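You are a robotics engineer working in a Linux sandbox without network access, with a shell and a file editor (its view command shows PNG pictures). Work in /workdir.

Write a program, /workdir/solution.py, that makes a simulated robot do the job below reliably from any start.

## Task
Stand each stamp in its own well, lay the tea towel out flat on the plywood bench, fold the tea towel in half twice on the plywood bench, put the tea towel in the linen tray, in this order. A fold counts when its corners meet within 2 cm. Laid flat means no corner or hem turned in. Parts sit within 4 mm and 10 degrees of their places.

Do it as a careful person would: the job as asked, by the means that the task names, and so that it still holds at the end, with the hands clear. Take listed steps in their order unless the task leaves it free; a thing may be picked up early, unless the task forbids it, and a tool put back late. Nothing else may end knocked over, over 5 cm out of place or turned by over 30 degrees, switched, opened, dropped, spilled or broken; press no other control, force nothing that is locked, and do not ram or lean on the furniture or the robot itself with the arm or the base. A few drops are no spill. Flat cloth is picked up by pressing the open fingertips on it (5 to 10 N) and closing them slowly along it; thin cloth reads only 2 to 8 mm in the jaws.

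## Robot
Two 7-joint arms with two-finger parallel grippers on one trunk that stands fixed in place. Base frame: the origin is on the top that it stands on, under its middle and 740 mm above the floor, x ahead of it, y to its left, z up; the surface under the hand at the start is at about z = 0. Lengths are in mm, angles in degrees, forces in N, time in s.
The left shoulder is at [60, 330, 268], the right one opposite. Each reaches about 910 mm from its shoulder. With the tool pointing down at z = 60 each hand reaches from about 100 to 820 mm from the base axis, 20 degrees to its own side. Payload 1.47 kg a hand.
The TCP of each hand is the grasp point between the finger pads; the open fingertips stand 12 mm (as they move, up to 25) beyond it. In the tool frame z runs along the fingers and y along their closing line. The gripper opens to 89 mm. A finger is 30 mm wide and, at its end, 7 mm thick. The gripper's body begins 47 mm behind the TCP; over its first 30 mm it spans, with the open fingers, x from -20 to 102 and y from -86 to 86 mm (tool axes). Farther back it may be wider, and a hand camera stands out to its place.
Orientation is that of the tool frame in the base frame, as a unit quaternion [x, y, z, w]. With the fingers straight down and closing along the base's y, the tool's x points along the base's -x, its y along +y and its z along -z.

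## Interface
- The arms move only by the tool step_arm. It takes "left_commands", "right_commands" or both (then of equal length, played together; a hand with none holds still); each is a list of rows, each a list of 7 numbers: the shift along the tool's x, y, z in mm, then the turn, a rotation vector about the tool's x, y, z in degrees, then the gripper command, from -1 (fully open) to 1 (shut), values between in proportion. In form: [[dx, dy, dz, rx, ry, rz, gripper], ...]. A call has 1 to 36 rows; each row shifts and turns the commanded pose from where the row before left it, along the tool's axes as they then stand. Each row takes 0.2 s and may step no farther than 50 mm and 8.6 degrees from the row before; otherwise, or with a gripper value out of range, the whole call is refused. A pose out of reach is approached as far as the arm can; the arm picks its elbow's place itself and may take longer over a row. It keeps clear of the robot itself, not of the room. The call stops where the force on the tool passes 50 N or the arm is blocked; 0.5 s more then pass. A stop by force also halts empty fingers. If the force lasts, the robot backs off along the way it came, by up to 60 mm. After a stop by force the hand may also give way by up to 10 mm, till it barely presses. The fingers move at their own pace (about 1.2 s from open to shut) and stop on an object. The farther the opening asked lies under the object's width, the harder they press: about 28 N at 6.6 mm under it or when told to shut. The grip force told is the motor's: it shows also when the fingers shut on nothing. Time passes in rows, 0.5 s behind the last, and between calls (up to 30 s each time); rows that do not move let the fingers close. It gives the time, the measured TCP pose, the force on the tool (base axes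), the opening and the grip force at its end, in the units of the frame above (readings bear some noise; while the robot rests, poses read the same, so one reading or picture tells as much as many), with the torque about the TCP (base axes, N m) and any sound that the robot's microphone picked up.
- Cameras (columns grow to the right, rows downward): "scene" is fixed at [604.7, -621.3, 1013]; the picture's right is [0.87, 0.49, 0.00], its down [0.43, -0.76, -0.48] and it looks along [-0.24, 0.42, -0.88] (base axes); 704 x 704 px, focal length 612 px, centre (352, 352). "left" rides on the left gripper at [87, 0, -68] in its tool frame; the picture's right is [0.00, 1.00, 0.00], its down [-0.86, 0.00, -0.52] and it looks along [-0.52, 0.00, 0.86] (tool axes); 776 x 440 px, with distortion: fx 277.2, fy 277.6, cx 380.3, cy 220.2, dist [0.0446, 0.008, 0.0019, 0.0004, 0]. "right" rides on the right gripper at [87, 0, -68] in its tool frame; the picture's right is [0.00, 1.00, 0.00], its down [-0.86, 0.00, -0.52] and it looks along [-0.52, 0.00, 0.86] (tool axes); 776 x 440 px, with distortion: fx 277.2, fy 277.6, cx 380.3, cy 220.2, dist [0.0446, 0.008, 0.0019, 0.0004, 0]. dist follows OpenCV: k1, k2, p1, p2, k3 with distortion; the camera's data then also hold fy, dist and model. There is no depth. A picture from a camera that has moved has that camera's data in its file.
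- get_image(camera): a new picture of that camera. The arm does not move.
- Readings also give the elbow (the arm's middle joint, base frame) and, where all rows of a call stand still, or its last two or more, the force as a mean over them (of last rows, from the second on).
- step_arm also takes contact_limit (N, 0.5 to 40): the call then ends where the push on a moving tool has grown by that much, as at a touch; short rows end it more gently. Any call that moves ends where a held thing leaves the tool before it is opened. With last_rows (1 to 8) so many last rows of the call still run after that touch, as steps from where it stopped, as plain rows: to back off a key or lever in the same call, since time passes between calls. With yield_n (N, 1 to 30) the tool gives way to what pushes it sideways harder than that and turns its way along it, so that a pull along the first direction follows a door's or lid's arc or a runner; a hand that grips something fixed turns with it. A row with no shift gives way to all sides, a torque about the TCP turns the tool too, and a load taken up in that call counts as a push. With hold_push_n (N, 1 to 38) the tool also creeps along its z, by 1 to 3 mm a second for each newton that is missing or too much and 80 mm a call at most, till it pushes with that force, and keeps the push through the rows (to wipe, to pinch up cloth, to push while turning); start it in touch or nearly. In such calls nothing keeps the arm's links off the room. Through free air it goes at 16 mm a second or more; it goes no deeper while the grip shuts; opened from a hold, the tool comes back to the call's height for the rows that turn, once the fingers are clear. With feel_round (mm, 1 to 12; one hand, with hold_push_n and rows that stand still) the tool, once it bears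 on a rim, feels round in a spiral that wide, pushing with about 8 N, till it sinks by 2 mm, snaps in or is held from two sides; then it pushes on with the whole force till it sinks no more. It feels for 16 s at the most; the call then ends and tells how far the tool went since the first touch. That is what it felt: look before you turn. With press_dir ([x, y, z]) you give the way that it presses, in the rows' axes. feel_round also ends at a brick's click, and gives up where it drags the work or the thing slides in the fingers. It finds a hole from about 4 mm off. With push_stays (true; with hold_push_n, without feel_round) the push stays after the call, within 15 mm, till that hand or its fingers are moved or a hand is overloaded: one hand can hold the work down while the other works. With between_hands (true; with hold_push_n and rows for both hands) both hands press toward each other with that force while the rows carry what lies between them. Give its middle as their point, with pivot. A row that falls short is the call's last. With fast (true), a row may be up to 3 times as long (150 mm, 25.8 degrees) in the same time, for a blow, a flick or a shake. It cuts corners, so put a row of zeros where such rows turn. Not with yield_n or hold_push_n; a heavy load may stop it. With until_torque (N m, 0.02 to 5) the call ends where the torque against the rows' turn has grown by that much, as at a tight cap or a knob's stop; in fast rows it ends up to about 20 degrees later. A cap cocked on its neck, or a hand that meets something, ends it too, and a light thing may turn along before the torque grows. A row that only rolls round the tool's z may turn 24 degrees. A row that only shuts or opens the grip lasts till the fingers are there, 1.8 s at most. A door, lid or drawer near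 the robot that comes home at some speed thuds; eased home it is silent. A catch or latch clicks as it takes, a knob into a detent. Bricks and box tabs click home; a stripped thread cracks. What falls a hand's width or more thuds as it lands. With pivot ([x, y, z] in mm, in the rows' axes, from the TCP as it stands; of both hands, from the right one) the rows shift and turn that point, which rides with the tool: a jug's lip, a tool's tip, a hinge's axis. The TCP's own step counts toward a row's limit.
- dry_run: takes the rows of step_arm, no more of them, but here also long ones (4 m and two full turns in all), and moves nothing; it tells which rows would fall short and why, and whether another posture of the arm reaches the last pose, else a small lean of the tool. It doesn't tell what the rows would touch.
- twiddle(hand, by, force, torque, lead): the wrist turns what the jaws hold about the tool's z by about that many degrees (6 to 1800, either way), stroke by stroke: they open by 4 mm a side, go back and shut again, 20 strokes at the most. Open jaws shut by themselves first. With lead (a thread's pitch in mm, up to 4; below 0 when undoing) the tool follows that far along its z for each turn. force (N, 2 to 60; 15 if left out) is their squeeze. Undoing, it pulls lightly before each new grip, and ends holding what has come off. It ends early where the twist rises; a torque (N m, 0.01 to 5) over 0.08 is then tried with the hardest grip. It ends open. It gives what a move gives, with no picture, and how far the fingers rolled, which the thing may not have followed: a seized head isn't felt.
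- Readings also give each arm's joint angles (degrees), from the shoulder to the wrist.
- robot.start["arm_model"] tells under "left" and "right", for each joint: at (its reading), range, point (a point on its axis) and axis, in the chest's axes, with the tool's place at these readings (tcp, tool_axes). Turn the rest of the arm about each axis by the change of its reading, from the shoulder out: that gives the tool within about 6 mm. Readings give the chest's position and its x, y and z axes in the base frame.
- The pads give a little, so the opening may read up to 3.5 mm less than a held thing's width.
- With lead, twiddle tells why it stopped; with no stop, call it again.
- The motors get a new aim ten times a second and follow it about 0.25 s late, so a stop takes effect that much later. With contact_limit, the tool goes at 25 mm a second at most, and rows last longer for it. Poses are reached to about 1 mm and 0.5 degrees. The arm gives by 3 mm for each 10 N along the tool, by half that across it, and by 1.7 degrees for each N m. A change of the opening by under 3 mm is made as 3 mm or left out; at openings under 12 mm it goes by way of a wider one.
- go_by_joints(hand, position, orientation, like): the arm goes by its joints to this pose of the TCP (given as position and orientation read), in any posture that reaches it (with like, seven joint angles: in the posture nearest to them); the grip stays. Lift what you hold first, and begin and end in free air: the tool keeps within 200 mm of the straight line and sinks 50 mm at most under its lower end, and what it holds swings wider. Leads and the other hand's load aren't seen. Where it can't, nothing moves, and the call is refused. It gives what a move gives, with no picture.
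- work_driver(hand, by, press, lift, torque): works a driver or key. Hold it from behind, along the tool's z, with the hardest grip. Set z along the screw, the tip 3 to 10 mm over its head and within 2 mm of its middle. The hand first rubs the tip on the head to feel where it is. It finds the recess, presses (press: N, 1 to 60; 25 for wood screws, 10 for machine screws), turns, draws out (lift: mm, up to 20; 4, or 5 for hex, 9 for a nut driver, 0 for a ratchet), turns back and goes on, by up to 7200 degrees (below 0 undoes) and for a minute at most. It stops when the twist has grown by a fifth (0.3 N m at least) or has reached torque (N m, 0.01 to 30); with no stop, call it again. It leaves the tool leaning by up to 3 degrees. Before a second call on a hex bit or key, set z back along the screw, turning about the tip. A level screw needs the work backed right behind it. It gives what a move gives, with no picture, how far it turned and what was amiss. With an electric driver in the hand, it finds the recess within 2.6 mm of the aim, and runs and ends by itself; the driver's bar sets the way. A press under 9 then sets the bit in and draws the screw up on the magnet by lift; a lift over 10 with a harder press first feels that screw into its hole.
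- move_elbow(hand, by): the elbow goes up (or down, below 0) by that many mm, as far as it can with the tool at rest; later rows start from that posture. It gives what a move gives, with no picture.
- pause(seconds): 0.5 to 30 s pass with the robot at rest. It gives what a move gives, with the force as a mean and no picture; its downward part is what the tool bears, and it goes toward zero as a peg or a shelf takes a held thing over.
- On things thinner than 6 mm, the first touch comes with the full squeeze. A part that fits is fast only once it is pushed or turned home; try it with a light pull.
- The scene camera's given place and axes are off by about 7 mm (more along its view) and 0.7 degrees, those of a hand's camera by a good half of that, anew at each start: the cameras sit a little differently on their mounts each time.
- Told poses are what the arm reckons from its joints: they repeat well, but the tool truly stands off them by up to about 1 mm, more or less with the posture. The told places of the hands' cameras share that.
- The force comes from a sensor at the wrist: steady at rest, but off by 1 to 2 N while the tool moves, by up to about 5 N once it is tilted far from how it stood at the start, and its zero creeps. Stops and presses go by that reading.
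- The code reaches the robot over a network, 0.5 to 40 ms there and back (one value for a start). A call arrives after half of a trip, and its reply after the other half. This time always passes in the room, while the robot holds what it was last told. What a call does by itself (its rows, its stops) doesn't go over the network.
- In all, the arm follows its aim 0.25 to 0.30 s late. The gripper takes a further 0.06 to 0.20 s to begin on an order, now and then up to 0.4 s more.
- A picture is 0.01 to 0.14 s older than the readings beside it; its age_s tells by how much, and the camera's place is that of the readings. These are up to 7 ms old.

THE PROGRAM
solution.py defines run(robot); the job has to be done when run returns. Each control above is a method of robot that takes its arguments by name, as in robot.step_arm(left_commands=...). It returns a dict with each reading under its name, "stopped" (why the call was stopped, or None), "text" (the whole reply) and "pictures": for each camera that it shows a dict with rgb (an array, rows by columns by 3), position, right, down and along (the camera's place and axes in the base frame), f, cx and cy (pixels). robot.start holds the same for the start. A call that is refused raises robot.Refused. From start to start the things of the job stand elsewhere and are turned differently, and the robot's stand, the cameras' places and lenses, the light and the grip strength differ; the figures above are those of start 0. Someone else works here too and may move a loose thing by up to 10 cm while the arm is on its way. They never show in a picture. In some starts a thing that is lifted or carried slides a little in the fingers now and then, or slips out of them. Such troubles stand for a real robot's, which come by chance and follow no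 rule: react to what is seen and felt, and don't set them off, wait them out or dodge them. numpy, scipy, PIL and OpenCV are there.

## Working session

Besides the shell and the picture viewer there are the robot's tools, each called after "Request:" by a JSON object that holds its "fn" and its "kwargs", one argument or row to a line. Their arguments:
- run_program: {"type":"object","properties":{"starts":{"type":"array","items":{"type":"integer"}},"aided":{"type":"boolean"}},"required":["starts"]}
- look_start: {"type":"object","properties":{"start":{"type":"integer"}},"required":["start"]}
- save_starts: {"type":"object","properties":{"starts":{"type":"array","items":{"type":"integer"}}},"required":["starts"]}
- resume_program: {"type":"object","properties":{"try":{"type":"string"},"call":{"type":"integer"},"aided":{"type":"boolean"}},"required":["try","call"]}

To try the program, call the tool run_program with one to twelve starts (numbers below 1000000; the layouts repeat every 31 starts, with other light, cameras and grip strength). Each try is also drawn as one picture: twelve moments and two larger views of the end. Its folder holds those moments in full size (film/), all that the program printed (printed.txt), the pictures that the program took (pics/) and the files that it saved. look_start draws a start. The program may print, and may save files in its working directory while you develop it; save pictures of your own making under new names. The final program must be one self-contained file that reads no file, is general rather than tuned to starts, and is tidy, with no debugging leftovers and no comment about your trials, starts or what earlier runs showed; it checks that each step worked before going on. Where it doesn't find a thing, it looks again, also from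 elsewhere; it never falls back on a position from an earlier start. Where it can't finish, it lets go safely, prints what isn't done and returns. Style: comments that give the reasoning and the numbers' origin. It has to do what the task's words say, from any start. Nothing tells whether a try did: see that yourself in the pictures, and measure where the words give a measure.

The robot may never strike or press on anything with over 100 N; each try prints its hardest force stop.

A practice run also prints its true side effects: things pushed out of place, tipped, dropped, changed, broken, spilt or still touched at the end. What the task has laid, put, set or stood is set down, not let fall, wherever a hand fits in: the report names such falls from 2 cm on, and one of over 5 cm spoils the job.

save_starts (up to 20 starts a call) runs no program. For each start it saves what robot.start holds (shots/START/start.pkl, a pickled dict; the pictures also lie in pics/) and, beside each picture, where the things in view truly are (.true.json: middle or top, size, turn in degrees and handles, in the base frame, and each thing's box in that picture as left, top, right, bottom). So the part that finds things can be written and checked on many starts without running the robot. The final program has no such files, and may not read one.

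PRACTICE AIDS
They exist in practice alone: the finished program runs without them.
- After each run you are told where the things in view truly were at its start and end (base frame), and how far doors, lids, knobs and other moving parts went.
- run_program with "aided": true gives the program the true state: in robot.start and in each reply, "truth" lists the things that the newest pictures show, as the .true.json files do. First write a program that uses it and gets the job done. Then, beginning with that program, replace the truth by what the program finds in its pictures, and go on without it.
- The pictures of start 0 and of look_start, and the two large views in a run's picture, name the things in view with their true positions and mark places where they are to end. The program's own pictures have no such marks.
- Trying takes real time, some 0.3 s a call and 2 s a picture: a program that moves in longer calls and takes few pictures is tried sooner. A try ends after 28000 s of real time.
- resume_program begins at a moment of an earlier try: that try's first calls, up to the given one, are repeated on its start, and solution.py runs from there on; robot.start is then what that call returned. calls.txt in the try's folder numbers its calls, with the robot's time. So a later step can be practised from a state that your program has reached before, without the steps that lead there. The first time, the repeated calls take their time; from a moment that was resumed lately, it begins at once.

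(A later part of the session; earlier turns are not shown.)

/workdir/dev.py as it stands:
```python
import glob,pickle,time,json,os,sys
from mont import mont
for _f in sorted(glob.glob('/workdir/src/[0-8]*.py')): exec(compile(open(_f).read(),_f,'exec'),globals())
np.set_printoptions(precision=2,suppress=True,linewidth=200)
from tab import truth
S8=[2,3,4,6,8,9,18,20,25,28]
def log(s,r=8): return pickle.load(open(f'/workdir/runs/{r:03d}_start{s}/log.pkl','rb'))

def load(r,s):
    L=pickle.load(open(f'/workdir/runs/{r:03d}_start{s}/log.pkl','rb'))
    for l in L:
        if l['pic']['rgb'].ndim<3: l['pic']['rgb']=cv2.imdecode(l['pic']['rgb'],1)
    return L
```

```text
truly, at the end (base frame, mm): round stamp middle [452.0, 418.0, 35.0], turned 136.0 degrees; square stamp middle [492.0, 161.0, 26.0], turned 165.0 degrees; triangle stamp middle [551.0, 374.0, 35.0], turned 43.0 degrees; hexagon stamp middle [545.0, 154.0, 26.0], turned -79.0 degrees; oblong stamp middle [519.0, 451.0, 30.0], turned -179.0 degrees; oval stamp middle [517.0, 235.0, 35.0], turned -99.0 degrees; diamond stamp middle [531.0, 275.0, 35.0], turned 90.0 degrees; pentagon stamp middle [434.0, 342.0, 35.0], turned -168.0 degrees; tea towel middle [418.0, -332.0, 10.0], its own corners [[510.0, -425.0, 7.0], [487.0, -424.0, 20.0], [507.0, -410.0, 25.0], [508.0, -407.0, 25.0]], 26% lying open; plywood bench top [186.0, -40.0, 0.0], turned 90.0 degrees; linen tray top [420.0, -326.0, 4.0], turned 81.0 degrees; stamp holder middle [336.0, 305.0, 18.0], turned 90.0 degrees; stamp board middle [406.0, 305.0, 5.0], turned 90.0 degrees; linen tray middle [420.0, -326.0, 13.0], turned 81.0 degrees
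flat? inf 6 False 0.4 [-126,-182,-430,-378] 71.4
EXP tug [18,25] [-23,128] 1 [0 3 1 1 0 0 0] 3 0
flat? inf 11 False 0.6 [-130,-194,-464,-384] 98.7
EXP tucked [17,-8] [43,18] true [43,-11]
flat? inf 14 False 0.7 [-210,-64,-44,-232] 155.6
EXP hang slant 26.9  
flat? 77.0 35 True 1.0 [28,-408,-422,16] 230.6
flat? 6.7 35 False 1.0 [-20,-456,-470,-34] 258.4
EXP slant 25.7 true 21.6 [436,436,306,304] [[-3,-3],[-1,1],[0,-1],[1,4]] 258.4
EXP slant 1.8 true -6.8 [430,434,307,306] [[-4,-5],[2,-4],[4,3],[0,4]] 284.4
TROUBLE 0 the tea towel didn't slide to the edge 305.3
flat? 24.9 35 True 0.98 [16,-418,-422,15] 320.8
flat? 5.3 35 False 0.99 [-16,-452,-458,-22] 346.0
EXP slant 1.8 true -0.6 [437,436,305,302] [[-1,-1],[-2,1],[2,0],[-1,3]] 346.0
EXP hang slant 5.4  
EXP apex 10 [[-13,148],[-15,-159]] true [[-3,0],[1,4]]
EXP lay 11 over -11 [-4,-18] (5, '[-13,-6]') 404.6
EXP F1 left [12,-2,-1] right [-2,-6,1]
EXP F1seen [329,221] fold [-1,2] true-est [[3,-1],[-2,1]] [-2,-14,0] [-5,2,-1]
EXP hang slant -0.7 [10,-17,-1] [0,4,0]
EXP apex 6 [[-22,127],[-21,-93]] true [[-7,16],[-1,-4]]
EXP lay 14 over -24 [-32,-16] (3, '[-21,1]') 507.1
EXP F2 D [6,-24,0] A [-10,-11,9] B [-9,-9,7] MAX 24
EXP F2seen [221,169] [25, 2, 16, 22, 14, 21] true-est [[2,-16],[-23,-17],[-5,-6],[-7,-5]] 6
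EXP T D [-23,-3,13] A [-5,17,18] B [-5,14,18] MAX 27
EXP in tray 6 [-22.2 -20.3 -26.6 -37.3]
Done.

start 20: the program ran to its end; ended at 671 s after 297 calls; force stops 1, the hardest at 57 N; side effects: linen tray was pushed out of place; picture: runs/035_start20/film.png
truly, at the start (base frame, mm): round stamp middle [567.0, 368.0, 35.0], turned -136.0 degrees; square stamp middle [492.0, 109.0, 26.0], turned -174.0 degrees; triangle stamp middle [610.0, 280.0, 35.0], turned -63.0 degrees; hexagon stamp middle [581.0, 165.0, 35.0], turned 90.0 degrees; oblong stamp middle [533.0, 287.0, 35.0], turned -170.0 degrees; oval stamp middle [526.0, 204.0, 35.0], turned 178.0 degrees; diamond stamp middle [581.0, 225.0, 35.0], turned 90.0 degrees; pentagon stamp middle [509.0, 347.0, 35.0], turned 90.0 degrees; tea towel middle [435.0, -127.0, 14.0], its own corners [[595.0, -131.0, 1.0], [545.0, -39.0, 25.0], [286.0, -81.0, 1.0], [320.0, -181.0, 8.0]], 37% lying open; plywood bench top [236.0, -90.0, 0.0], turned 90.0 degrees; linen tray top [418.0, -323.0, 4.0], turned 75.0 degrees; stamp holder middle [386.0, 255.0, 18.0], turned 90.0 degrees; stamp board middle [456.0, 255.0, 5.0], turned 90.0 degrees; linen tray middle [418.0, -323.0, 13.0], turned 75.0 degrees
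truly, at the end (base frame, mm): round stamp middle [567.0, 368.0, 35.0], turned -136.0 degrees; square stamp middle [613.0, 138.0, 17.0], turned -168.0 degrees; triangle stamp middle [610.0, 280.0, 35.0], turned -63.0 degrees; hexagon stamp middle [581.0, 165.0, 35.0], turned 90.0 degrees; oblong stamp middle [533.0, 287.0, 35.0], turned -170.0 degrees; oval stamp middle [526.0, 204.0, 35.0], turned 178.0 degrees; diamond stamp middle [581.0, 225.0, 35.0], turned 90.0 degrees; pentagon stamp middle [509.0, 347.0, 35.0], turned 90.0 degrees; tea towel middle [411.0, -134.0, 9.0], its own corners [[266.0, -207.0, 24.0], [364.0, -238.0, 3.0], [415.0, 47.0, 3.0], [531.0, -118.0, 1.0]], 40% lying open; plywood bench top [236.0, -90.0, 0.0], turned 90.0 degrees; linen tray top [418.0, -412.0, 4.0], turned 75.0 degrees; stamp holder middle [386.0, 255.0, 18.0], turned 90.0 degrees; stamp board middle [456.0, 255.0, 5.0], turned 90.0 degrees; linen tray middle [418.0, -412.0, 13.0], turned 75.0 degrees
flat? inf 6 False 0.41 [-58,-108,-366,-336] 73.4
EXP tug [29,29] [1,130] 1 [0 4 2 1 0 0 1] 3 1
flat? inf 17 False 0.61 [-58,-108,-368,-336] 98.8
EXP tucked [36,-6] [0,20] true [43,0]
flat? inf 24 False 0.74 [-332,-34,-80,-274] 146.6
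EXP tug [-84,-21] [129,19] 2 [0 2 4 4 3 3 3] 5 2
flat? inf 26 False 0.75 [-332,-34,-84,-274] 167.4
EXP tug [1,-269] [129,17] 2 [0 2 4 4 4 3 4] 5 3
flat? inf 25 True 0.75 [-318,20,-58,-274] 192.5
flat? inf 29 False 0.81 [-374,-26,-86,-330] 217.4
EXP tucked [-52,-52] [8,8] true [-100,151]
flat? inf 17 False 0.76 [-38,-262,-258,-38] 259.6
EXP met 676.5 stopped in row 8 (right hand): the force on the tool changed by as much as was asked; the commanded pose now lies on the row's line, as far along as the tool got [[ 677.1   85.5]
 [ 677.1 -215.1]] -17.979043963125896
EXP hang slant 16.6  
flat? 74.1 35 True 1.0 [-420,19,33,-402] 338.4
flat? 4.5 35 False 1.0 [-480,-42,-24,-462] 366.3
EXP slant 17.5 true 14.8 [438,439,309,312] [[0,-1],[0,-1],[2,0],[4,3]] 366.3
EXP slant -2.6 true -8.5 [434,429,310,312] [[1,-1],[-1,-3],[4,4],[6,3]] 391.5
EXP met 676.5 stopped in row 8 (left hand): the force on the tool changed by as much as was asked; the commanded pose now lies on the row's line, as far along as the tool got [[ 677.1   83.9]
 [ 676.8 -215.7]] -17.133054207139963
EXP hang slant 2.9  
EXP apex 10 [[-18,158],[-6,-154]] true [[0,3],[-5,2]]
EXP lay 11 over -21 [-18,-23] (5, '[-22,6]') 455.1
EXP apex 10 [[-22,158],[0,-153]] true [[0,2],[-5,1]]
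EXP lay 18 over -13 [-11,-15] (5, '[-15,7]') 462.6
TROUBLE 0 stopped in row 2 (left hand): the force on the tool passed its limit at 57 N (the readings are from after the stop); the 469.7
flat? inf 19 True 0.53 [0,0,-8,-26] 493.1
flat? inf 19 False 0.52 [-16,-18,-32,-50] 516.8
EXP met 676.5 stopped in row 8 (right hand): the force on the tool changed by as much as was asked; the commanded pose now lies on the row's line, as far along as the tool got [[ 677.    81.4]
 [ 677.  -218.9]] -17.10771568097664
EXP hang slant -12.0  
flat? inf 6 False 0.52 [-372,-356,-346,-90] 594.0
EXP tug [144,-98] [130,-2] 5 [3 0 1 1 1 4 0] 1 2
flat? inf 6 False 0.45 [-320,-296,-170,-62] 617.4
EXP tug [-106,-238] [-111,68] 4 [0 0 0 0 3 2 0] 0 1
flat? inf 4 False 0.38 [-430,-338,-164,-148] 642.8
EXP tug [-155,-233] [63,-114] 4 [0 0 0 0 2 0 0] 0 2
TIMEOUT

start 13: the program ran to its end; ended at 614 s after 284 calls; force stops 0; side effects: none; picture: runs/035_start13/film.png
truly, at the start (base frame, mm): round stamp middle [607.0, 372.0, 35.0], turned 45.0 degrees; square stamp middle [479.0, 225.0, 35.0], turned 1.0 degrees; triangle stamp middle [576.0, 285.0, 35.0], turned 90.0 degrees; hexagon stamp middle [583.0, 113.0, 26.0], turned -144.0 degrees; oblong stamp middle [511.0, 290.0, 35.0], turned 90.0 degrees; oval stamp middle [485.0, 160.0, 35.0], turned 64.0 degrees; diamond stamp middle [581.0, 225.0, 35.0], turned 90.0 degrees; pentagon stamp middle [541.0, 434.0, 13.0], turned -169.0 degrees; tea towel middle [468.0, -107.0, 10.0], its own corners [[620.0, -90.0, 1.0], [569.0, -7.0, 29.0], [314.0, -79.0, 1.0], [359.0, -184.0, 1.0]], 41% lying open; plywood bench top [236.0, -90.0, 0.0], turned 90.0 degrees; linen tray top [428.0, -390.0, 4.0], turned 104.0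 degrees; stamp holder middle [386.0, 255.0, 18.0], turned 90.0 degrees; stamp board middle [456.0, 255.0, 5.0], turned 90.0 degrees; linen tray middle [428.0, -390.0, 13.0], turned 104.0 degrees
truly, at the end (base frame, mm): round stamp middle [607.0, 372.0, 35.0], turned 45.0 degrees; square stamp middle [479.0, 225.0, 35.0], turned 1.0 degrees; triangle stamp middle [576.0, 285.0, 35.0], turned 90.0 degrees; hexagon stamp middle [542.0, 116.0, 13.0], turned -83.0 degrees; oblong stamp middle [511.0, 290.0, 35.0], turned 90.0 degrees; oval stamp middle [485.0, 160.0, 35.0], turned 64.0 degrees; diamond stamp middle [581.0, 225.0, 35.0], turned 90.0 degrees; pentagon stamp middle [541.0, 434.0, 13.0], turned -169.0 degrees; tea towel middle [421.0, -406.0, 11.0], its own corners [[533.0, -450.0, 23.0], [535.0, -447.0, 26.0], [543.0, -443.0, 11.0], [524.0, -457.0, 20.0]], 27% lying open; plywood bench top [236.0, -90.0, 0.0], turned 90.0 degrees; linen tray top [431.0, -396.0, 4.0], turned 103.0 degrees; stamp holder middle [386.0, 255.0, 18.0], turned 90.0 degrees; stamp board middle [456.0, 255.0, 5.0], turned 90.0 degrees; linen tray middle [431.0, -396.0, 13.0], turned 103.0 degrees
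flat? inf 9 True 0.41 [-38,-90,-344,-300] 72.4
EXP tucked [101,5] [8,31] true [61,5]
flat? inf 26 False 0.73 [-298,-44,-84,-230] 118.8
EXP tucked [-52,-17] [8,9] true [-96,60]
flat? inf 16 False 0.75 [-38,-260,-258,-40] 162.3
EXP hang slant 22.7  
flat? 74.0 35 True 0.96 [-406,29,31,-410] 233.9
flat? 6.4 35 False 1.0 [-464,-28,-26,-468] 266.8
EXP slant 22.8 true 20.2 [437,443,311,312] [[-3,0],[-4,-1],[-3,1],[0,-1]] 266.8
EXP slant -10.6 true -14.6 [428,419,309,312] [[-3,-1],[-7,-5],[-1,5],[1,0]] 293.3
EXP hang slant 2.8  
EXP apex 10 [[-22,157],[-6,-150]] true [[-5,4],[-7,0]]
EXP lay 11 over -15 [-11,-19] (5, '[-15,7]') 354.3
EXP F1 left [8,-3,0] right [-1,-1,1]
EXP F1seen [331,220] fold [-6,-3] true-est [[-2,-2],[-4,1]] [1,-1,2] [3,9,0]
EXP hang slant -5.5 [0,-2,0] [-1,16,6]
EXP apex 6 [[-40,119],[-10,-96]] true [[-5,13],[4,-6]]
EXP lay 14 over -25 [-18,-34] (3, '[-24,-2]') 463.5
EXP F2 D [10,-23,0] A [3,-8,5] B [2,-5,3] MAX 24
EXP F2seen [228,164] [5, 25, 17, 11, 7, 15] true-est [[-2,-1],[-5,-1],[5,1],[-19,-6]] 5
EXP T D [-22,-9,9] A [-9,-2,15] B [-11,-5,12] MAX 25
EXP in tray 6 [-35.9 -23.6 -17.2 -25.2]
Done.

start 14: the program ran to its end; ended at 671 s after 318 calls; force stops 0; side effects: none; picture: runs/035_start14/film.png
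truly, at the start (base frame, mm): round stamp middle [597.0, 425.0, 35.0], turned -170.0 degrees; square stamp middle [498.0, 267.0, 35.0], turned 125.0 degrees; triangle stamp middle [595.0, 371.0, 35.0], turned 7.0 degrees; hexagon stamp middle [565.0, 182.0, 35.0], turned -81.0 degrees; oblong stamp middle [494.0, 357.0, 35.0], turned -175.0 degrees; oval stamp middle [469.0, 145.0, 26.0], turned -47.0 degrees; diamond stamp middle [496.0, 209.0, 35.0], turned -166.0 degrees; pentagon stamp middle [507.0, 498.0, 13.0], turned 147.0 degrees; tea towel middle [384.0, -41.0, 13.0], its own corners [[536.0, -31.0, 1.0], [485.0, 60.0, 39.0], [229.0, 9.0, 1.0], [269.0, -107.0, 1.0]], 39% lying open; plywood bench top [236.0, -40.0, 0.0], turned 90.0 degrees; linen tray top [456.0, -316.0, 4.0], turned 94.0 degrees; stamp holder middle [386.0, 305.0, 18.0], turned 90.0 degrees; stamp board middle [456.0, 305.0, 5.0], turned 90.0 degrees; linen tray middle [456.0, -316.0, 13.0], turned 94.0 degrees
truly, at the end (base frame, mm): round stamp middle [597.0, 425.0, 35.0], turned -170.0 degrees; square stamp middle [498.0, 267.0, 35.0], turned 125.0 degrees; triangle stamp middle [595.0, 371.0, 35.0], turned 7.0 degrees; hexagon stamp middle [565.0, 182.0, 35.0], turned -81.0 degrees; oblong stamp middle [494.0, 357.0, 35.0], turned -175.0 degrees; oval stamp middle [486.0, 160.0, 26.0], turned -29.0 degrees; diamond stamp middle [496.0, 209.0, 35.0], turned -166.0 degrees; pentagon stamp middle [507.0, 498.0, 13.0], turned 147.0 degrees; tea towel middle [187.0, -113.0, 8.0], its own corners [[297.0, -31.0, 1.0], [306.0, -51.0, 1.0], [302.0, -134.0, 1.0], [277.0, -92.0, 4.0]], 26% lying open; plywood bench top [236.0, -40.0, 0.0], turned 90.0 degrees; linen tray top [458.0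, -336.0, 4.0], turned 93.0 degrees; linen tray middle [458.0, -336.0, 13.0], turned 93.0 degrees
flat? inf 9 False 0.39 [-121,-172,-428,-388] 74.1
EXP tucked [105,4] [8,30] true [60,5]
flat? inf 15 False 0.73 [-272,-48,-78,-242] 130.8
EXP hang slant 31.8  
flat? 72.0 35 True 0.99 [25,-414,-407,22] 206.3
flat? 5.2 35 False 1.0 [-28,-464,-460,-25] 232.0
EXP slant 27.9 true 25.7 [437,436,308,307] [[-7,-4],[-4,-1],[-1,-2],[-3,0]] 232.0
EXP slant 4.0 true -4.6 [429,433,311,312] [[-9,-4],[-2,-5],[0,4],[-4,1]] 260.2
EXP hang slant 10.9  
EXP apex 10 [[-14,124],[-28,-185]] true [[-1,0],[0,-3]]
EXP lay 11 over -2 [21,-23] (5, '[-4,-5]') 319.0
EXP apex 10 [[-22,124],[-18,-186]] true [[-2,-1],[0,-3]]
EXP lay -1 over -16 [-5,-26] (5, '[-18,-9]') 326.7
EXP F1 left [5,-7,5] right [-14,-4,1]
EXP F1seen [327,221] fold [9,9] true-est [[60,20],[-3,-1]] [-6,-2,-2] [-3,16,-1]
EXP hang slant -2.8 [26,-6,-2] [-2,24,1]
EXP apex 6 [[-16,112],[-21,-108]] true [[-6,8],[2,1]]
EXP lay 20 over -5 [-20,18] (2, '[-5,-3]') 435.9
EXP F2 D [8,-7,1] A [2,-23,6] B [3,0,3] MAX 23
TROUBLE 2 the tea towel doesn't lie folded 454.4
flat? inf 4 True 0.27 [-22,-14,-19,-21] 471.4
EXP tug [-142,-116] [-140,-1] 1 [0 1 0 0 0 0 0] 0 1
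flat? inf None False 0.26 [-177,-169,-177,-181] 495.1
EXP tug [-105,-63] [8,130] 1 [0 1 0 0 0 0 0] 0 1
flat? inf None False 0.23 [-169,-162,-175,-208] 522.3
EXP tug [-106,-132] [-19,-129] 4 [0 0 0 0 1 0 0] 0 0
flat? inf None False 0.24 [-200,-192,-175,-211] 549.3
EXP tug [-127,-118] [-40,-124] 1 [0 1 0 0 0 0 0] 0 1
flat? inf 4 False 0.24 [-222,-216,-210,-243] 573.1
EXP tug [-143,-91] [-54,-118] 4 [0 0 0 0 1 0 0] 0 0
flat? inf None False 0.25 [-256,-254,-266,-291] 599.0
EXP tug [-192,16] [-84,-99] 1 [0 1 0 0 0 0 0] 0 3
flat? inf 6 False 0.25 [-345,-340,-328,-357] 625.9
EXP tug [-157,62] [66,112] 5 [0 0 0 1 1 1 0] 0 0
flat? inf 4 False 0.22 [-319,-305,-310,-333] 653.0
EXP tug [-158,16] [-102,-80] 1 [0 1 0 0 0 0 0] 1 0
TIMEOUT

start 19: the program ran to its end; ended at 537 s after 249 calls; force stops 0; side effects: none; picture: runs/035_start19/film.png
truly, at the start (base frame, mm): round stamp middle [531.0, 395.0, 35.0], turned 90.0 degrees; square stamp middle [483.0, 240.0, 35.0], turned -151.0 degrees; triangle stamp middle [526.0, 335.0, 35.0], turned 90.0 degrees; hexagon stamp middle [531.0, 215.0, 35.0], turned 90.0 degrees; oblong stamp middle [475.0, 332.0, 35.0], turned -167.0 degrees; oval stamp middle [505.0, 129.0, 11.0], turned -170.0 degrees; diamond stamp middle [527.0, 147.0, 26.0], turned 53.0 degrees; pentagon stamp middle [456.0, 425.0, 35.0], turned -76.0 degrees; tea towel middle [374.0, -94.0, 10.0], its own corners [[523.0, -79.0, 1.0], [480.0, 0.0, 24.0], [221.0, -62.0, 1.0], [262.0, -165.0, 1.0]], 42% lying open; plywood bench top [186.0, -40.0, 0.0], turned 90.0 degrees; linen tray top [395.0, -401.0, 4.0], turned 112.0 degrees; stamp board middle [406.0, 305.0, 5.0], turned 90.0 degrees; stamp holder middle [336.0, 305.0, 18.0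], turned 90.0 degrees
truly, at the end (base frame, mm): round stamp middle [531.0, 395.0, 35.0], turned 90.0 degrees; square stamp middle [483.0, 240.0, 35.0], turned -151.0 degrees; triangle stamp middle [526.0, 335.0, 35.0], turned 90.0 degrees; hexagon stamp middle [531.0, 215.0, 35.0], turned 90.0 degrees; oblong stamp middle [475.0, 332.0, 35.0], turned -167.0 degrees; oval stamp middle [501.0, 129.0, 11.0], turned 179.0 degrees; diamond stamp middle [527.0, 147.0, 26.0], turned 53.0 degrees; pentagon stamp middle [456.0, 425.0, 35.0], turned -76.0 degrees; tea towel middle [393.0, -395.0, 10.0], its own corners [[518.0, -432.0, 5.0], [506.0, -444.0, 9.0], [507.0, -428.0, 7.0], [502.0, -432.0, 9.0]], 27% lying open; plywood bench top [186.0, -40.0, 0.0], turned 90.0 degrees; linen tray top [396.0, -401.0, 4.0], turned 112.0 degrees; stamp holder middle [336.0, 305.0, 18.0], turned 90.0 degrees; stamp board middle [406.0, 305.0, 5.0], turned 90.0 degrees; linen tray middle [396.0, -401.0, 13.0], turned 112.0 degrees
flat? inf 9 False 0.42 [-82,-124,-384,-342] 51.1
EXP tucked [100,5] [8,31] true [69,4]
flat? inf 15 False 0.72 [-266,-60,-74,-232] 108.5
EXP hang slant 27.4  
flat? 29.9 35 True 1.0 [22,-414,-418,15] 184.2
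flat? 4.9 35 False 1.0 [-20,-456,-460,-24] 211.4
EXP slant 28.4 true 23.8 [436,437,309,307] [[-5,-4],[-2,-1],[1,0],[1,1]] 211.4
EXP slant -5.2 true -15.5 [418,432,310,306] [[-7,-4],[0,-4],[3,3],[0,3]] 239.1
EXP hang slant 10.7  
EXP apex 10 [[-14,123],[-28,-186]] true [[-2,3],[-1,2]]
EXP lay 11 over -10 [9,-26] (5, '[-11,-4]') 298.8
EXP F1 left [9,-7,0] right [-4,-4,1]
EXP F1seen [329,222] fold [-1,4] true-est [[2,-3],[-1,-1]] [-6,-11,-1] [-5,4,-1]
EXP hang slant -6.9 [33,-22,-2] [1,14,-2]
EXP apex 6 [[-11,137],[-4,-83]] true [[-7,10],[4,-6]]
EXP lay 20 over -20 [-28,-11] (3, '[-17,3]') 405.3
EXP F2 D [8,-17,-2] A [-3,-22,2] B [-7,-12,1] MAX 22
EXP F2seen [224,164] [18, 11, 22, 16, 13, 13] true-est [[9,-12],[-9,-17],[-1,-3],[-12,-5]] 6
EXP T D [-16,-6,4] A [-15,6,4] B [-9,8,2] MAX 17
EXP in tray 6 [-20.2  -9.6 -16.7 -41. ]
Done.

start 21: the program ran to its end; ended at 672 s after 314 calls; force stops 0; side effects: none; picture: runs/035_start21/film.png
truly, at the start (base frame, mm): round stamp middle [598.0, 340.0, 35.0], turned 81.0 degrees; square stamp middle [556.0, 107.0, 26.0], turned 48.0 degrees; triangle stamp middle [520.0, 243.0, 35.0], turned -142.0 degrees; hexagon stamp middle [581.0, 165.0, 35.0], turned 90.0 degrees; oblong stamp middle [511.0, 290.0, 35.0], turned 90.0 degrees; oval stamp middle [499.0, 140.0, 35.0], turned -155.0 degrees; diamond stamp middle [584.0, 235.0, 35.0], turned 7.0 degrees; pentagon stamp middle [570.0, 441.0, 11.0], turned 19.0 degrees; tea towel middle [372.0, -99.0, 13.0], its own corners [[528.0, -70.0, 1.0], [467.0, 7.0, 32.0], [216.0, -72.0, 1.0], [265.0, -177.0, 1.0]], 41% lying open; plywood bench top [236.0, -90.0, 0.0], turned 90.0 degrees; linen tray top [416.0, -408.0, 4.0], turned 78.0 degrees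; stamp holder middle [386.0, 255.0, 18.0], turned 90.0 degrees; stamp board middle [456.0, 255.0, 5.0], turned 90.0 degrees; linen tray middle [416.0, -408.0, 13.0], turned 78.0 degrees
truly, at the end (base frame, mm): round stamp middle [598.0, 340.0, 35.0], turned 81.0 degrees; square stamp middle [551.0, 112.0, 26.0], turned 28.0 degrees; triangle stamp middle [520.0, 243.0, 35.0], turned -142.0 degrees; hexagon stamp middle [581.0, 165.0, 35.0], turned 90.0 degrees; oblong stamp middle [511.0, 290.0, 35.0], turned 90.0 degrees; oval stamp middle [499.0, 140.0, 35.0], turned -154.0 degrees; diamond stamp middle [584.0, 235.0, 35.0], turned 7.0 degrees; pentagon stamp middle [570.0, 441.0, 11.0], turned 19.0 degrees; tea towel middle [429.0, 52.0, 15.0], its own corners [[310.0, 71.0, 3.0], [331.0, 73.0, 2.0], [435.0, 112.0, 1.0], [384.0, 129.0, 1.0]], 18% lying open; plywood bench top [236.0, -90.0, 0.0], turned 90.0 degrees; linen tray top [416.0, -408.0, 4.0], turned 78.0 degrees; linen tray middle [416.0, -408.0, 13.0], turned 78.0 degrees
flat? inf 7 False 0.41 [-128,-188,-440,-390] 51.1
EXP tug [16,31] [-19,129] 1 [0 4 3 0 0 1 1] 3 1
flat? inf 15 False 0.6 [-126,-196,-460,-398] 78.2
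EXP tucked [30,-7] [0,19] true [32,-18]
flat? inf 19 False 0.72 [-342,-74,-68,-254] 134.4
EXP hang slant 14.4  
flat? 63.7 35 True 1.0 [22,-414,-420,14] 209.1
flat? 5.9 35 False 1.0 [-20,-456,-462,-28] 239.8
EXP slant 21.8 true 21.3 [436,435,306,304] [[0,-1],[0,-2],[0,-3],[1,1]] 239.8
EXP slant -12.0 true -19.0 [415,430,308,305] [[-2,-1],[2,-5],[2,3],[-1,3]] 266.5
EXP hang slant 7.5  
EXP apex 10 [[-19,135],[-25,-171]] true [[-2,4],[3,2]]
EXP lay 11 over -14 [-7,-21] (5, '[-15,-10]') 327.1
EXP F1 left [12,-6,4] right [-3,-6,0]
EXP F1seen [327,223] fold [-1,4] true-est [[4,1],[-1,2]] [-5,-12,-5] [-6,2,0]
EXP hang slant -4.0 [20,-15,-4] [1,5,0]
EXP apex 6 [[-15,121],[-14,-95]] true [[-6,18],[2,0]]
EXP lay 20 over 0 [-10,10] (3, '[3,2]') 439.7
EXP F2 D [6,-19,-4] A [7,-24,-2] B [6,-21,-2] MAX 25
TROUBLE 2 the tea towel doesn't lie folded 458.2
flat? inf 5 True 0.26 [-16,-10,-10,-8] 476.4
EXP tug [-148,-37] [-140,-13] 4 [0 0 0 0 1 0 0] 0 0
flat? inf 4 False 0.26 [-182,-176,-174,-184] 498.2
EXP tug [-121,-175] [21,-128] 4 [0 0 0 1 1 0 0] 0 0
flat? inf 6 False 0.27 [-278,-260,-260,-260] 525.6
EXP tug [100,-182] [90,-94] 1 [1 1 1 0 0 0 0] 0 2
flat? inf 7 False 0.3 [-258,-238,-148,-150] 552.3
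EXP tug [-103,-135] [-76,105] 1 [1 1 1 0 0 0 0] 0 2
flat? inf None False 0.23 [-338,-316,-220,-242] 582.1
EXP tug [-113,-80] [-117,58] 2 [0 0 1 0 0 0 0] 0 0
flat? inf None False 0.21 [-482,-462,-352,-382] 605.7
EXP tug [-74,-94] [-107,74] 4 [0 0 0 0 0 0 0] 0 2
flat? inf 5 False 0.17 [-502,-482,-374,-448] 629.6
EXP tug [-35,11] [121,48] 4 [0 0 0 1 1 0 0] 0 2
flat? inf 6 False 0.19 [-440,-418,-312,-384] 650.5
EXP tug [27,7] [127,28] 1 [0 1 1 1 0 0 0] 0 0
TIMEOUT

start 24: the program ran to its end; ended at 603 s after 285 calls; force stops 0; side effects: none; picture: runs/035_start24/film.png
truly, at the start (base frame, mm): round stamp middle [609.0, 360.0, 35.0], turned 48.0 degrees; square stamp middle [549.0, 72.0, 12.0], turned -173.0 degrees; triangle stamp middle [571.0, 302.0, 35.0], turned -100.0 degrees; hexagon stamp middle [513.0, 215.0, 35.0], turned -81.0 degrees; oblong stamp middle [484.0, 281.0, 35.0], turned 90.0 degrees; oval stamp middle [496.0, 150.0, 35.0], turned -164.0 degrees; diamond stamp middle [581.0, 225.0, 35.0], turned 90.0 degrees; pentagon stamp middle [517.0, 423.0, 11.0], turned -18.0 degrees; tea towel middle [446.0, -122.0, 12.0], its own corners [[595.0, -112.0, 1.0], [550.0, -40.0, 31.0], [292.0, -73.0, 1.0], [330.0, -188.0, 1.0]], 41% lying open; plywood bench top [236.0, -90.0, 0.0], turned 90.0 degrees; linen tray top [419.0, -474.0, 4.0], turned 121.0 degrees; stamp holder middle [386.0, 255.0, 18.0], turned 90.0 degrees; stamp board middle [456.0, 255.0, 5.0], turned 90.0 degrees
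truly, at the end (base frame, mm): round stamp middle [609.0, 360.0, 35.0], turned 48.0 degrees; square stamp middle [606.0, 91.0, 12.0], turned 134.0 degrees; triangle stamp middle [571.0, 302.0, 35.0], turned -100.0 degrees; hexagon stamp middle [513.0, 215.0, 35.0], turned -81.0 degrees; oblong stamp middle [484.0, 281.0, 35.0], turned 90.0 degrees; oval stamp middle [496.0, 150.0, 35.0], turned -164.0 degrees; diamond stamp middle [581.0, 225.0, 35.0], turned 90.0 degrees; pentagon stamp middle [517.0, 423.0, 11.0], turned -18.0 degrees; tea towel middle [475.0, -98.0, 2.0], its own corners [[471.0, -271.0, 1.0], [676.0, -221.0, -7.0], [634.0, 88.0, 13.0], [421.0, 37.0, 3.0]], 77% lying open; plywood bench top [236.0, -90.0, 0.0], turned 90.0 degrees; linen tray top [419.0, -474.0, 4.0], turned 121.0 degrees; stamp holder middle [386.0, 255.0, 18.0], turned 90.0 degrees; stamp board middle [456.0, 255.0, 5.0], turned 90.0 degrees; linen tray middle [419.0, -474.0, 13.0], turned 121.0 degrees
flat? inf 6 False 0.41 [-62,-107,-365,-327] 53.7
EXP tug [30,24] [-9,130] 2 [0 2 3 0 0 0 2] 1 0
flat? inf 16 False 0.57 [-61,-140,-372,-328] 79.2
EXP tucked [37,-7] [0,19] true [49,-5]
flat? inf 27 False 0.75 [-299,-38,-79,-266] 127.2
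EXP tucked [-52,-52] [8,8] true [-100,99]
flat? inf 17 False 0.74 [-37,-261,-258,-47] 170.3
TROUBLE 0 the tea towel didn't slide to the edge 192.3
flat? inf 17 True 0.74 [23,-197,-224,-11] 207.8
flat? inf 20 False 0.75 [-17,-242,-269,-57] 231.2
EXP tucked [-52,-52] [8,8] true [119,117]
flat? inf 22 False 0.77 [-253,-40,-47,-257] 273.2
TROUBLE 0 the tea towel didn't slide to the edge 294.1
flat? inf 22 True 0.76 [-204,7,-8,-219] 311.2
flat? inf 24 False 0.77 [-237,-23,-40,-252] 334.4
TROUBLE 0 the tea towel didn't slide to the edge 355.4
flat? inf 24 True 0.77 [-195,16,-3,-216] 371.0
flat? inf 24 False 0.77 [-238,-24,-47,-259] 394.6
TROUBLE 0 the tea towel didn't slide to the edge 415.3
flat? inf 24 True 0.77 [-197,12,-14,-227] 431.6
flat? inf 24 False 0.77 [-238,-24,-55,-266] 454.7
TROUBLE 0 the tea towel didn't slide to the edge 475.5
flat? inf 24 True 0.77 [-199,10,-23,-235] 492.2
flat? inf 23 False 0.77 [-236,-24,-60,-271] 515.5
TROUBLE 0 the tea towel didn't slide to the edge 536.2
flat? inf 24 True 0.77 [-189,18,-26,-237] 553.4
flat? inf 23 False 0.77 [-235,-25,-68,-283] 578.3
TROUBLE 0 the tea towel didn't slide to the edge 599.0
Not done: the tea towel didn't slide to the edge

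start 6: the program ran to its end; ended at 622 s after 286 calls; force stops 0; side effects: none; picture: runs/035_start6/film.png
truly, at the start (base frame, mm): round stamp middle [436.0, 328.0, 35.0], turned 8.0 degrees; square stamp middle [508.0, 74.0, 12.0], turned 13.0 degrees; triangle stamp middle [494.0, 277.0, 35.0], turned 169.0 degrees; hexagon stamp middle [449.0, 109.0, 29.0], turned 165.0 degrees; oblong stamp middle [378.0, 320.0, 35.0], turned 169.0 degrees; oval stamp middle [443.0, 171.0, 35.0], turned -57.0 degrees; diamond stamp middle [425.0, 234.0, 35.0], turned 69.0 degrees; pentagon stamp middle [382.0, 426.0, 11.0], turned -1.0 degrees; tea towel middle [262.0, -96.0, 11.0], its own corners [[412.0, -77.0, 1.0], [362.0, 6.0, 26.0], [111.0, -61.0, 1.0], [152.0, -169.0, 1.0]], 41% lying open; plywood bench top [136.0, -90.0, 0.0], turned 90.0 degrees; stamp board middle [356.0, 255.0, 5.0], turned 90.0 degrees; stamp holder middle [286.0, 255.0, 18.0], turned 90.0 degrees; linen tray middle [335.0, -369.0, 13.0], turned 84.0 degrees
truly, at the end (base frame, mm): round stamp middle [436.0, 328.0, 35.0], turned 8.0 degrees; square stamp middle [535.0, 105.0, 12.0], turned 31.0 degrees; triangle stamp middle [494.0, 277.0, 35.0], turned 169.0 degrees; hexagon stamp middle [404.0, 118.0, 13.0], turned 67.0 degrees; oblong stamp middle [378.0, 320.0, 35.0], turned 169.0 degrees; oval stamp middle [443.0, 171.0, 35.0], turned -57.0 degrees; diamond stamp middle [425.0, 234.0, 35.0], turned 69.0 degrees; pentagon stamp middle [382.0, 426.0, 11.0], turned -1.0 degrees; tea towel middle [329.0, -367.0, 9.0], its own corners [[424.0, -443.0, 5.0], [430.0, -444.0, 10.0], [456.0, -429.0, 7.0], [418.0, -444.0, 5.0]], 28% lying open; plywood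 bench top [136.0, -90.0, 0.0], turned 90.0 degrees; linen tray top [336.0, -365.0, 4.0], turned 84.0 degrees; stamp board middle [356.0, 255.0, 5.0], turned 90.0 degrees; stamp holder middle [286.0, 255.0, 18.0], turned 90.0 degrees; linen tray middle [336.0, -365.0, 13.0], turned 84.0 degrees
flat? inf 9 False 0.41 [-143,-193,-444,-403] 74.0
EXP tucked [103,6] [8,32] true [64,8]
flat? inf 25 False 0.73 [-262,-44,-112,-264] 123.9
EXP tucked [-52,-52] [8,8] true [129,81]
flat? inf 16 False 0.73 [-41,-256,-253,-50] 169.5
EXP hang slant 32.6  
flat? 73.1 35 True 1.0 [-426,11,32,-397] 244.5
flat? 5.5 35 False 1.0 [-485,-51,-19,-453] 274.5
EXP slant 18.6 true 22.1 [435,434,301,312] [[0,2],[1,1],[9,-2],[4,2]] 274.5
EXP slant -6.0 true -6.0 [432,420,302,312] [[0,1],[0,-2],[9,3],[4,2]] 302.1
EXP hang slant 7.8  
EXP apex 10 [[-20,144],[-16,-157]] true [[-10,1],[-4,0]]
EXP lay 11 over -15 [-11,-19] (5, '[-15,7]') 359.4
EXP F1 left [15,-2,-7] right [-1,-5,1]
EXP F1seen [332,221] fold [-6,-3] true-est [[2,-3],[-2,-1]] [5,1,1] [0,15,-7]
EXP hang slant -7.8 [-2,-5,2] [-2,30,6]
EXP apex 6 [[-19,97],[-6,-120]] true [[-4,22],[6,-9]]
EXP lay 8 over -12 False (0, 0) 468.0
EXP F2 D [11,-30,-3] A [15,-22,6] B [8,-20,4] MAX 31
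EXP F2seen [237,162] [7, 33, 11, 29, 23, 11] true-est [[2,8],[-2,2],[24,15],[-8,7]] 5
EXP T D [-36,-19,-2] A [-24,-18,3] B [-30,-17,-2] MAX 40
EXP in tray 6 [-30.7 -24.4 -23.9 -30.3]
Done.

start 18: the program ran to its end; ended at 672 s after 295 calls; force stops 0; side effects: none; picture: runs/035_start18/film.png
truly, at the start (base frame, mm): round stamp middle [497.0, 478.0, 35.0], turned -24.0 degrees; square stamp middle [417.0, 257.0, 35.0], turned -81.0 degrees; triangle stamp middle [476.0, 385.0, 35.0], turned 90.0 degrees; hexagon stamp middle [497.0, 199.0, 26.0], turned 132.0 degrees; oblong stamp middle [406.0, 374.0, 35.0], turned 170.0 degrees; oval stamp middle [397.0, 210.0, 26.0], turned 91.0 degrees; diamond stamp middle [476.0, 287.0, 35.0], turned -119.0 degrees; pentagon stamp middle [409.0, 447.0, 35.0], turned 90.0 degrees; tea towel middle [305.0, -7.0, 13.0], its own corners [[455.0, -4.0, 1.0], [418.0, 79.0, 29.0], [155.0, 42.0, 1.0], [188.0, -67.0, 1.0]], 40% lying open; plywood bench top [136.0, 10.0, 0.0], turned 90.0 degrees; linen tray top [315.0, -377.0, 4.0], turned 101.0 degrees; stamp holder middle [286.0, 355.0, 18.0], turned 90.0 degrees; stamp board middle [356.0, 355.0, 5.0], turned 90.0 degrees
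truly, at the end (base frame, mm): round stamp middle [497.0, 478.0, 35.0], turned -24.0 degrees; square stamp middle [417.0, 257.0, 35.0], turned -81.0 degrees; triangle stamp middle [476.0, 385.0, 35.0], turned 90.0 degrees; hexagon stamp middle [499.0, 197.0, 26.0], turned 143.0 degrees; oblong stamp middle [406.0, 374.0, 35.0], turned 170.0 degrees; oval stamp middle [397.0, 210.0, 26.0], turned 91.0 degrees; diamond stamp middle [476.0, 287.0, 35.0], turned -119.0 degrees; pentagon stamp middle [409.0, 447.0, 35.0], turned 90.0 degrees; tea towel middle [330.0, 37.0, 10.0], its own corners [[354.0, -117.0, 1.0], [228.0, -141.0, 1.0], [267.0, 135.0, 1.0], [435.0, 100.0, 13.0]], 51% lying open; plywood bench top [136.0, 10.0, 0.0], turned 90.0 degrees; linen tray top [315.0, -377.0, 4.0], turned 101.0 degrees; stamp board middle [356.0, 355.0, 5.0], turned 90.0 degrees; stamp holder middle [286.0, 355.0, 18.0], turned 90.0 degrees; linen tray middle [315.0, -377.0, 13.0], turned 101.0 degrees
flat? inf 8 False 0.4 [-102,-138,-402,-368] 52.5
EXP tucked [104,5] [8,31] true [59,4]
flat? inf 25 False 0.69 [-292,-60,-86,-236] 99.0
EXP hang slant 25.7  
flat? 64.4 33 True 1.0 [24,-414,-416,16] 175.9
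flat? 6.7 35 False 1.0 [-18,-456,-458,-28] 204.6
EXP slant 22.4 true 25.3 [438,431,308,305] [[-4,-3],[-3,-2],[0,-2],[0,1]] 204.6
EXP slant -11.6 true -13.6 [416,426,310,304] [[-2,1],[-6,-2],[-2,-4],[3,-2]] 237.2
EXP hang slant 8.7  
EXP apex 10 [[-27,180],[-12,-128]] true [[1,-2],[-3,-1]]
EXP lay 11 over -15 [-24,-5] (5, '[-17,9]') 294.4
TROUBLE 0 the left arm fell short 301.6
flat? inf 11 False 0.51 [-10,-20,-20,-18] 323.8
EXP tug [-208,-26] [-130,-5] 1 [0 4 3 0 0 0 0] 3 1
flat? inf 15 False 0.52 [-70,-78,-190,-212] 344.6
EXP hang slant -27.6  
flat? inf 10 False 0.41 [-352,-366,-354,-354] 425.0
EXP tucked [-48,-52] [8,8] true [-27,-22]
flat? inf 5 False 0.35 [-198,-256,-302,-228] 474.8
EXP tug [-17,-36] [-129,-15] 0 [4 0 0 0 4 0 0] 1 1
flat? inf 5 False 0.39 [-198,-256,-320,-246] 499.7
EXP tug [-5,-255] [-128,-21] 0 [4 0 0 2 1 0 0] 1 1
flat? inf 8 False 0.39 [-272,-304,-326,-248] 521.9
EXP tug [-85,-249] [-130,10] 0 [4 0 0 3 3 0 0] 1 1
flat? inf 8 False 0.36 [-338,-368,-332,-254] 557.4
EXP tug [-103,-26] [-126,33] 0 [4 0 0 3 2 0 0] 1 1
flat? inf 9 False 0.36 [-330,-366,-342,-266] 578.2
EXP tug [-77,-19] [-127,26] 0 [4 0 0 3 4 0 0] 1 1
flat? inf 7 False 0.37 [-340,-378,-352,-274] 600.3
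EXP tug [-94,-236] [-127,27] 0 [4 0 0 2 4 0 0] 1 1
flat? inf 4 False 0.32 [-406,-430,-356,-278] 622.8
EXP tug [20,-50] [130,7] 4 [1 0 0 1 2 0 0] 0 2
flat? inf 6 False 0.46 [-338,-394,-308,-160] 643.8
EXP tug [81,-93] [127,29] 4 [1 1 0 0 3 0 0] 2 4
flat? inf 6 False 0.51 [-202,-328,-290,-122] 668.4
EXP tucked [-52,110] [8,8] true [26,54]
TIMEOUT
```

```bash
cd /workdir; python3 v1.py 35:13:0-4 35:6:0-4 35:20:1-5 35:24:1-5 && cp v/a.jpg v/b.jpg; python3 v1.py 35:4:1-3 35:7:1-4 35:27:1-5 35:2:1-3 35:14:0-2 35:19:1 35:21:2 35:18:1; grep -A14 "EXP lay 11" runs/035_start18/notes.txt | cut -c1-330 | head -30
```

```text
EXP lay 11 over -15 [-24,-5] (5, '[-17,9]') 294.4
     t 300.6 #135 l[528.3, 133.9, 44.2, -179.8, 0.2, 42.5] w2.1 F[-0.5, -2.4, 24.4] E[231, 319, 511] r[535.6, -167.0, 31.5, -180.1, -0.0, -44.7] w1.6 F[-1.3, 1.3, 0.2] E[244, -343, 501] 
     short time: 300.6 left_position: [528.3, 133.9, 44.2] left_orientation: [0.932, 0.001, 0.002, 0.362] left_force: [-0.5, -2.4, 24.4] left_torque: [1.52, 0.4, 0.02] left_gripper_width: 2.1 left_gripper_force:
     t 301.6 #136 l[528.4, 133.9, 44.5, -179.9, 0.6, 43.0] w2.1 F[-1.5, -2.4, 46.1] E[232, 320, 511] r[534.8, -165.5, 32.9, -180.1, -0.0, -45.2] w1.6 F[-1.4, 0.3, -0.1] E[244, -344, 501] 
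TROUBLE 0 the left arm fell short 301.6
     pic 24 scene
  TRUTH trouble (0.5, 43.0, [[529, -162, 31], [537, -171, 1], [536, 136, 1], [526, 133, 43]])
     t 303.1 #138 l[528.4, 134.0, 44.5, -179.9, 0.6, 43.0] w39.6 F[-2.0, -1.0, 46.3] E[232, 320, 511] r[534.9, -165.5, 33.2, -180.1, -0.0, -45.2] w39.6 F[-1.2, 0.4, 2.3] E[244, -344, 501] 
     t 305.5 #139 l[517.5, 172.2, 119.8, -180.3, -0.4, 47.4] w40.0 F[0.4, -0.3, 1.9] E[184, 334, 538] r[535.1, -197.2, 133.8, -180.1, -0.0, -45.2] w39.6 F[-1.7, -0.2, 0.2] E[184, -344, 537] 
     short time: 305.5 left_position: [517.5, 172.2, 119.8] left_orientation: [0.916, -0.001, -0.004, 0.402] left_force: [0.4, -0.3, 1.9] left_torque: [0.23, 0.02, -0.04] left_gripper_width: 40.0 left_gripper_fo
     t 306.6 #140 l[528.0, 163.9, 146.6, -179.8, 0.6, 42.9] w40.0 F[-0.2, -0.2, 2.2] E[167, 329, 545] r[534.8, -196.7, 134.1, -180.1, -0.0, -45.2] w39.6 F[-1.2, 0.0, 0.0] E[184, -344, 537] 
     t 311.0 #141 l[399.7, 219.9, 299.8, -240.0, 0.0, -0.1] w88.3 F[0.5, -0.2, 0.6] E[-9, 349, 557] r[379.9, -430.0, 380.2, -200.0, 0.0, 0.0] w88.8 F[0.0, 0.1, -0.1] E[-28, -330, 552] 
     t 314.8 #142 r[321.0, -421.6, 390.0, -90.0, 15.9, 0.1] w88.8 F[-0.5, -0.1, 0.2] E[-82, -430, 510] 
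     pic 25 right
EXP tray (array([ 317., -378.]), 10) 0.94 [ 2. -1.]
```

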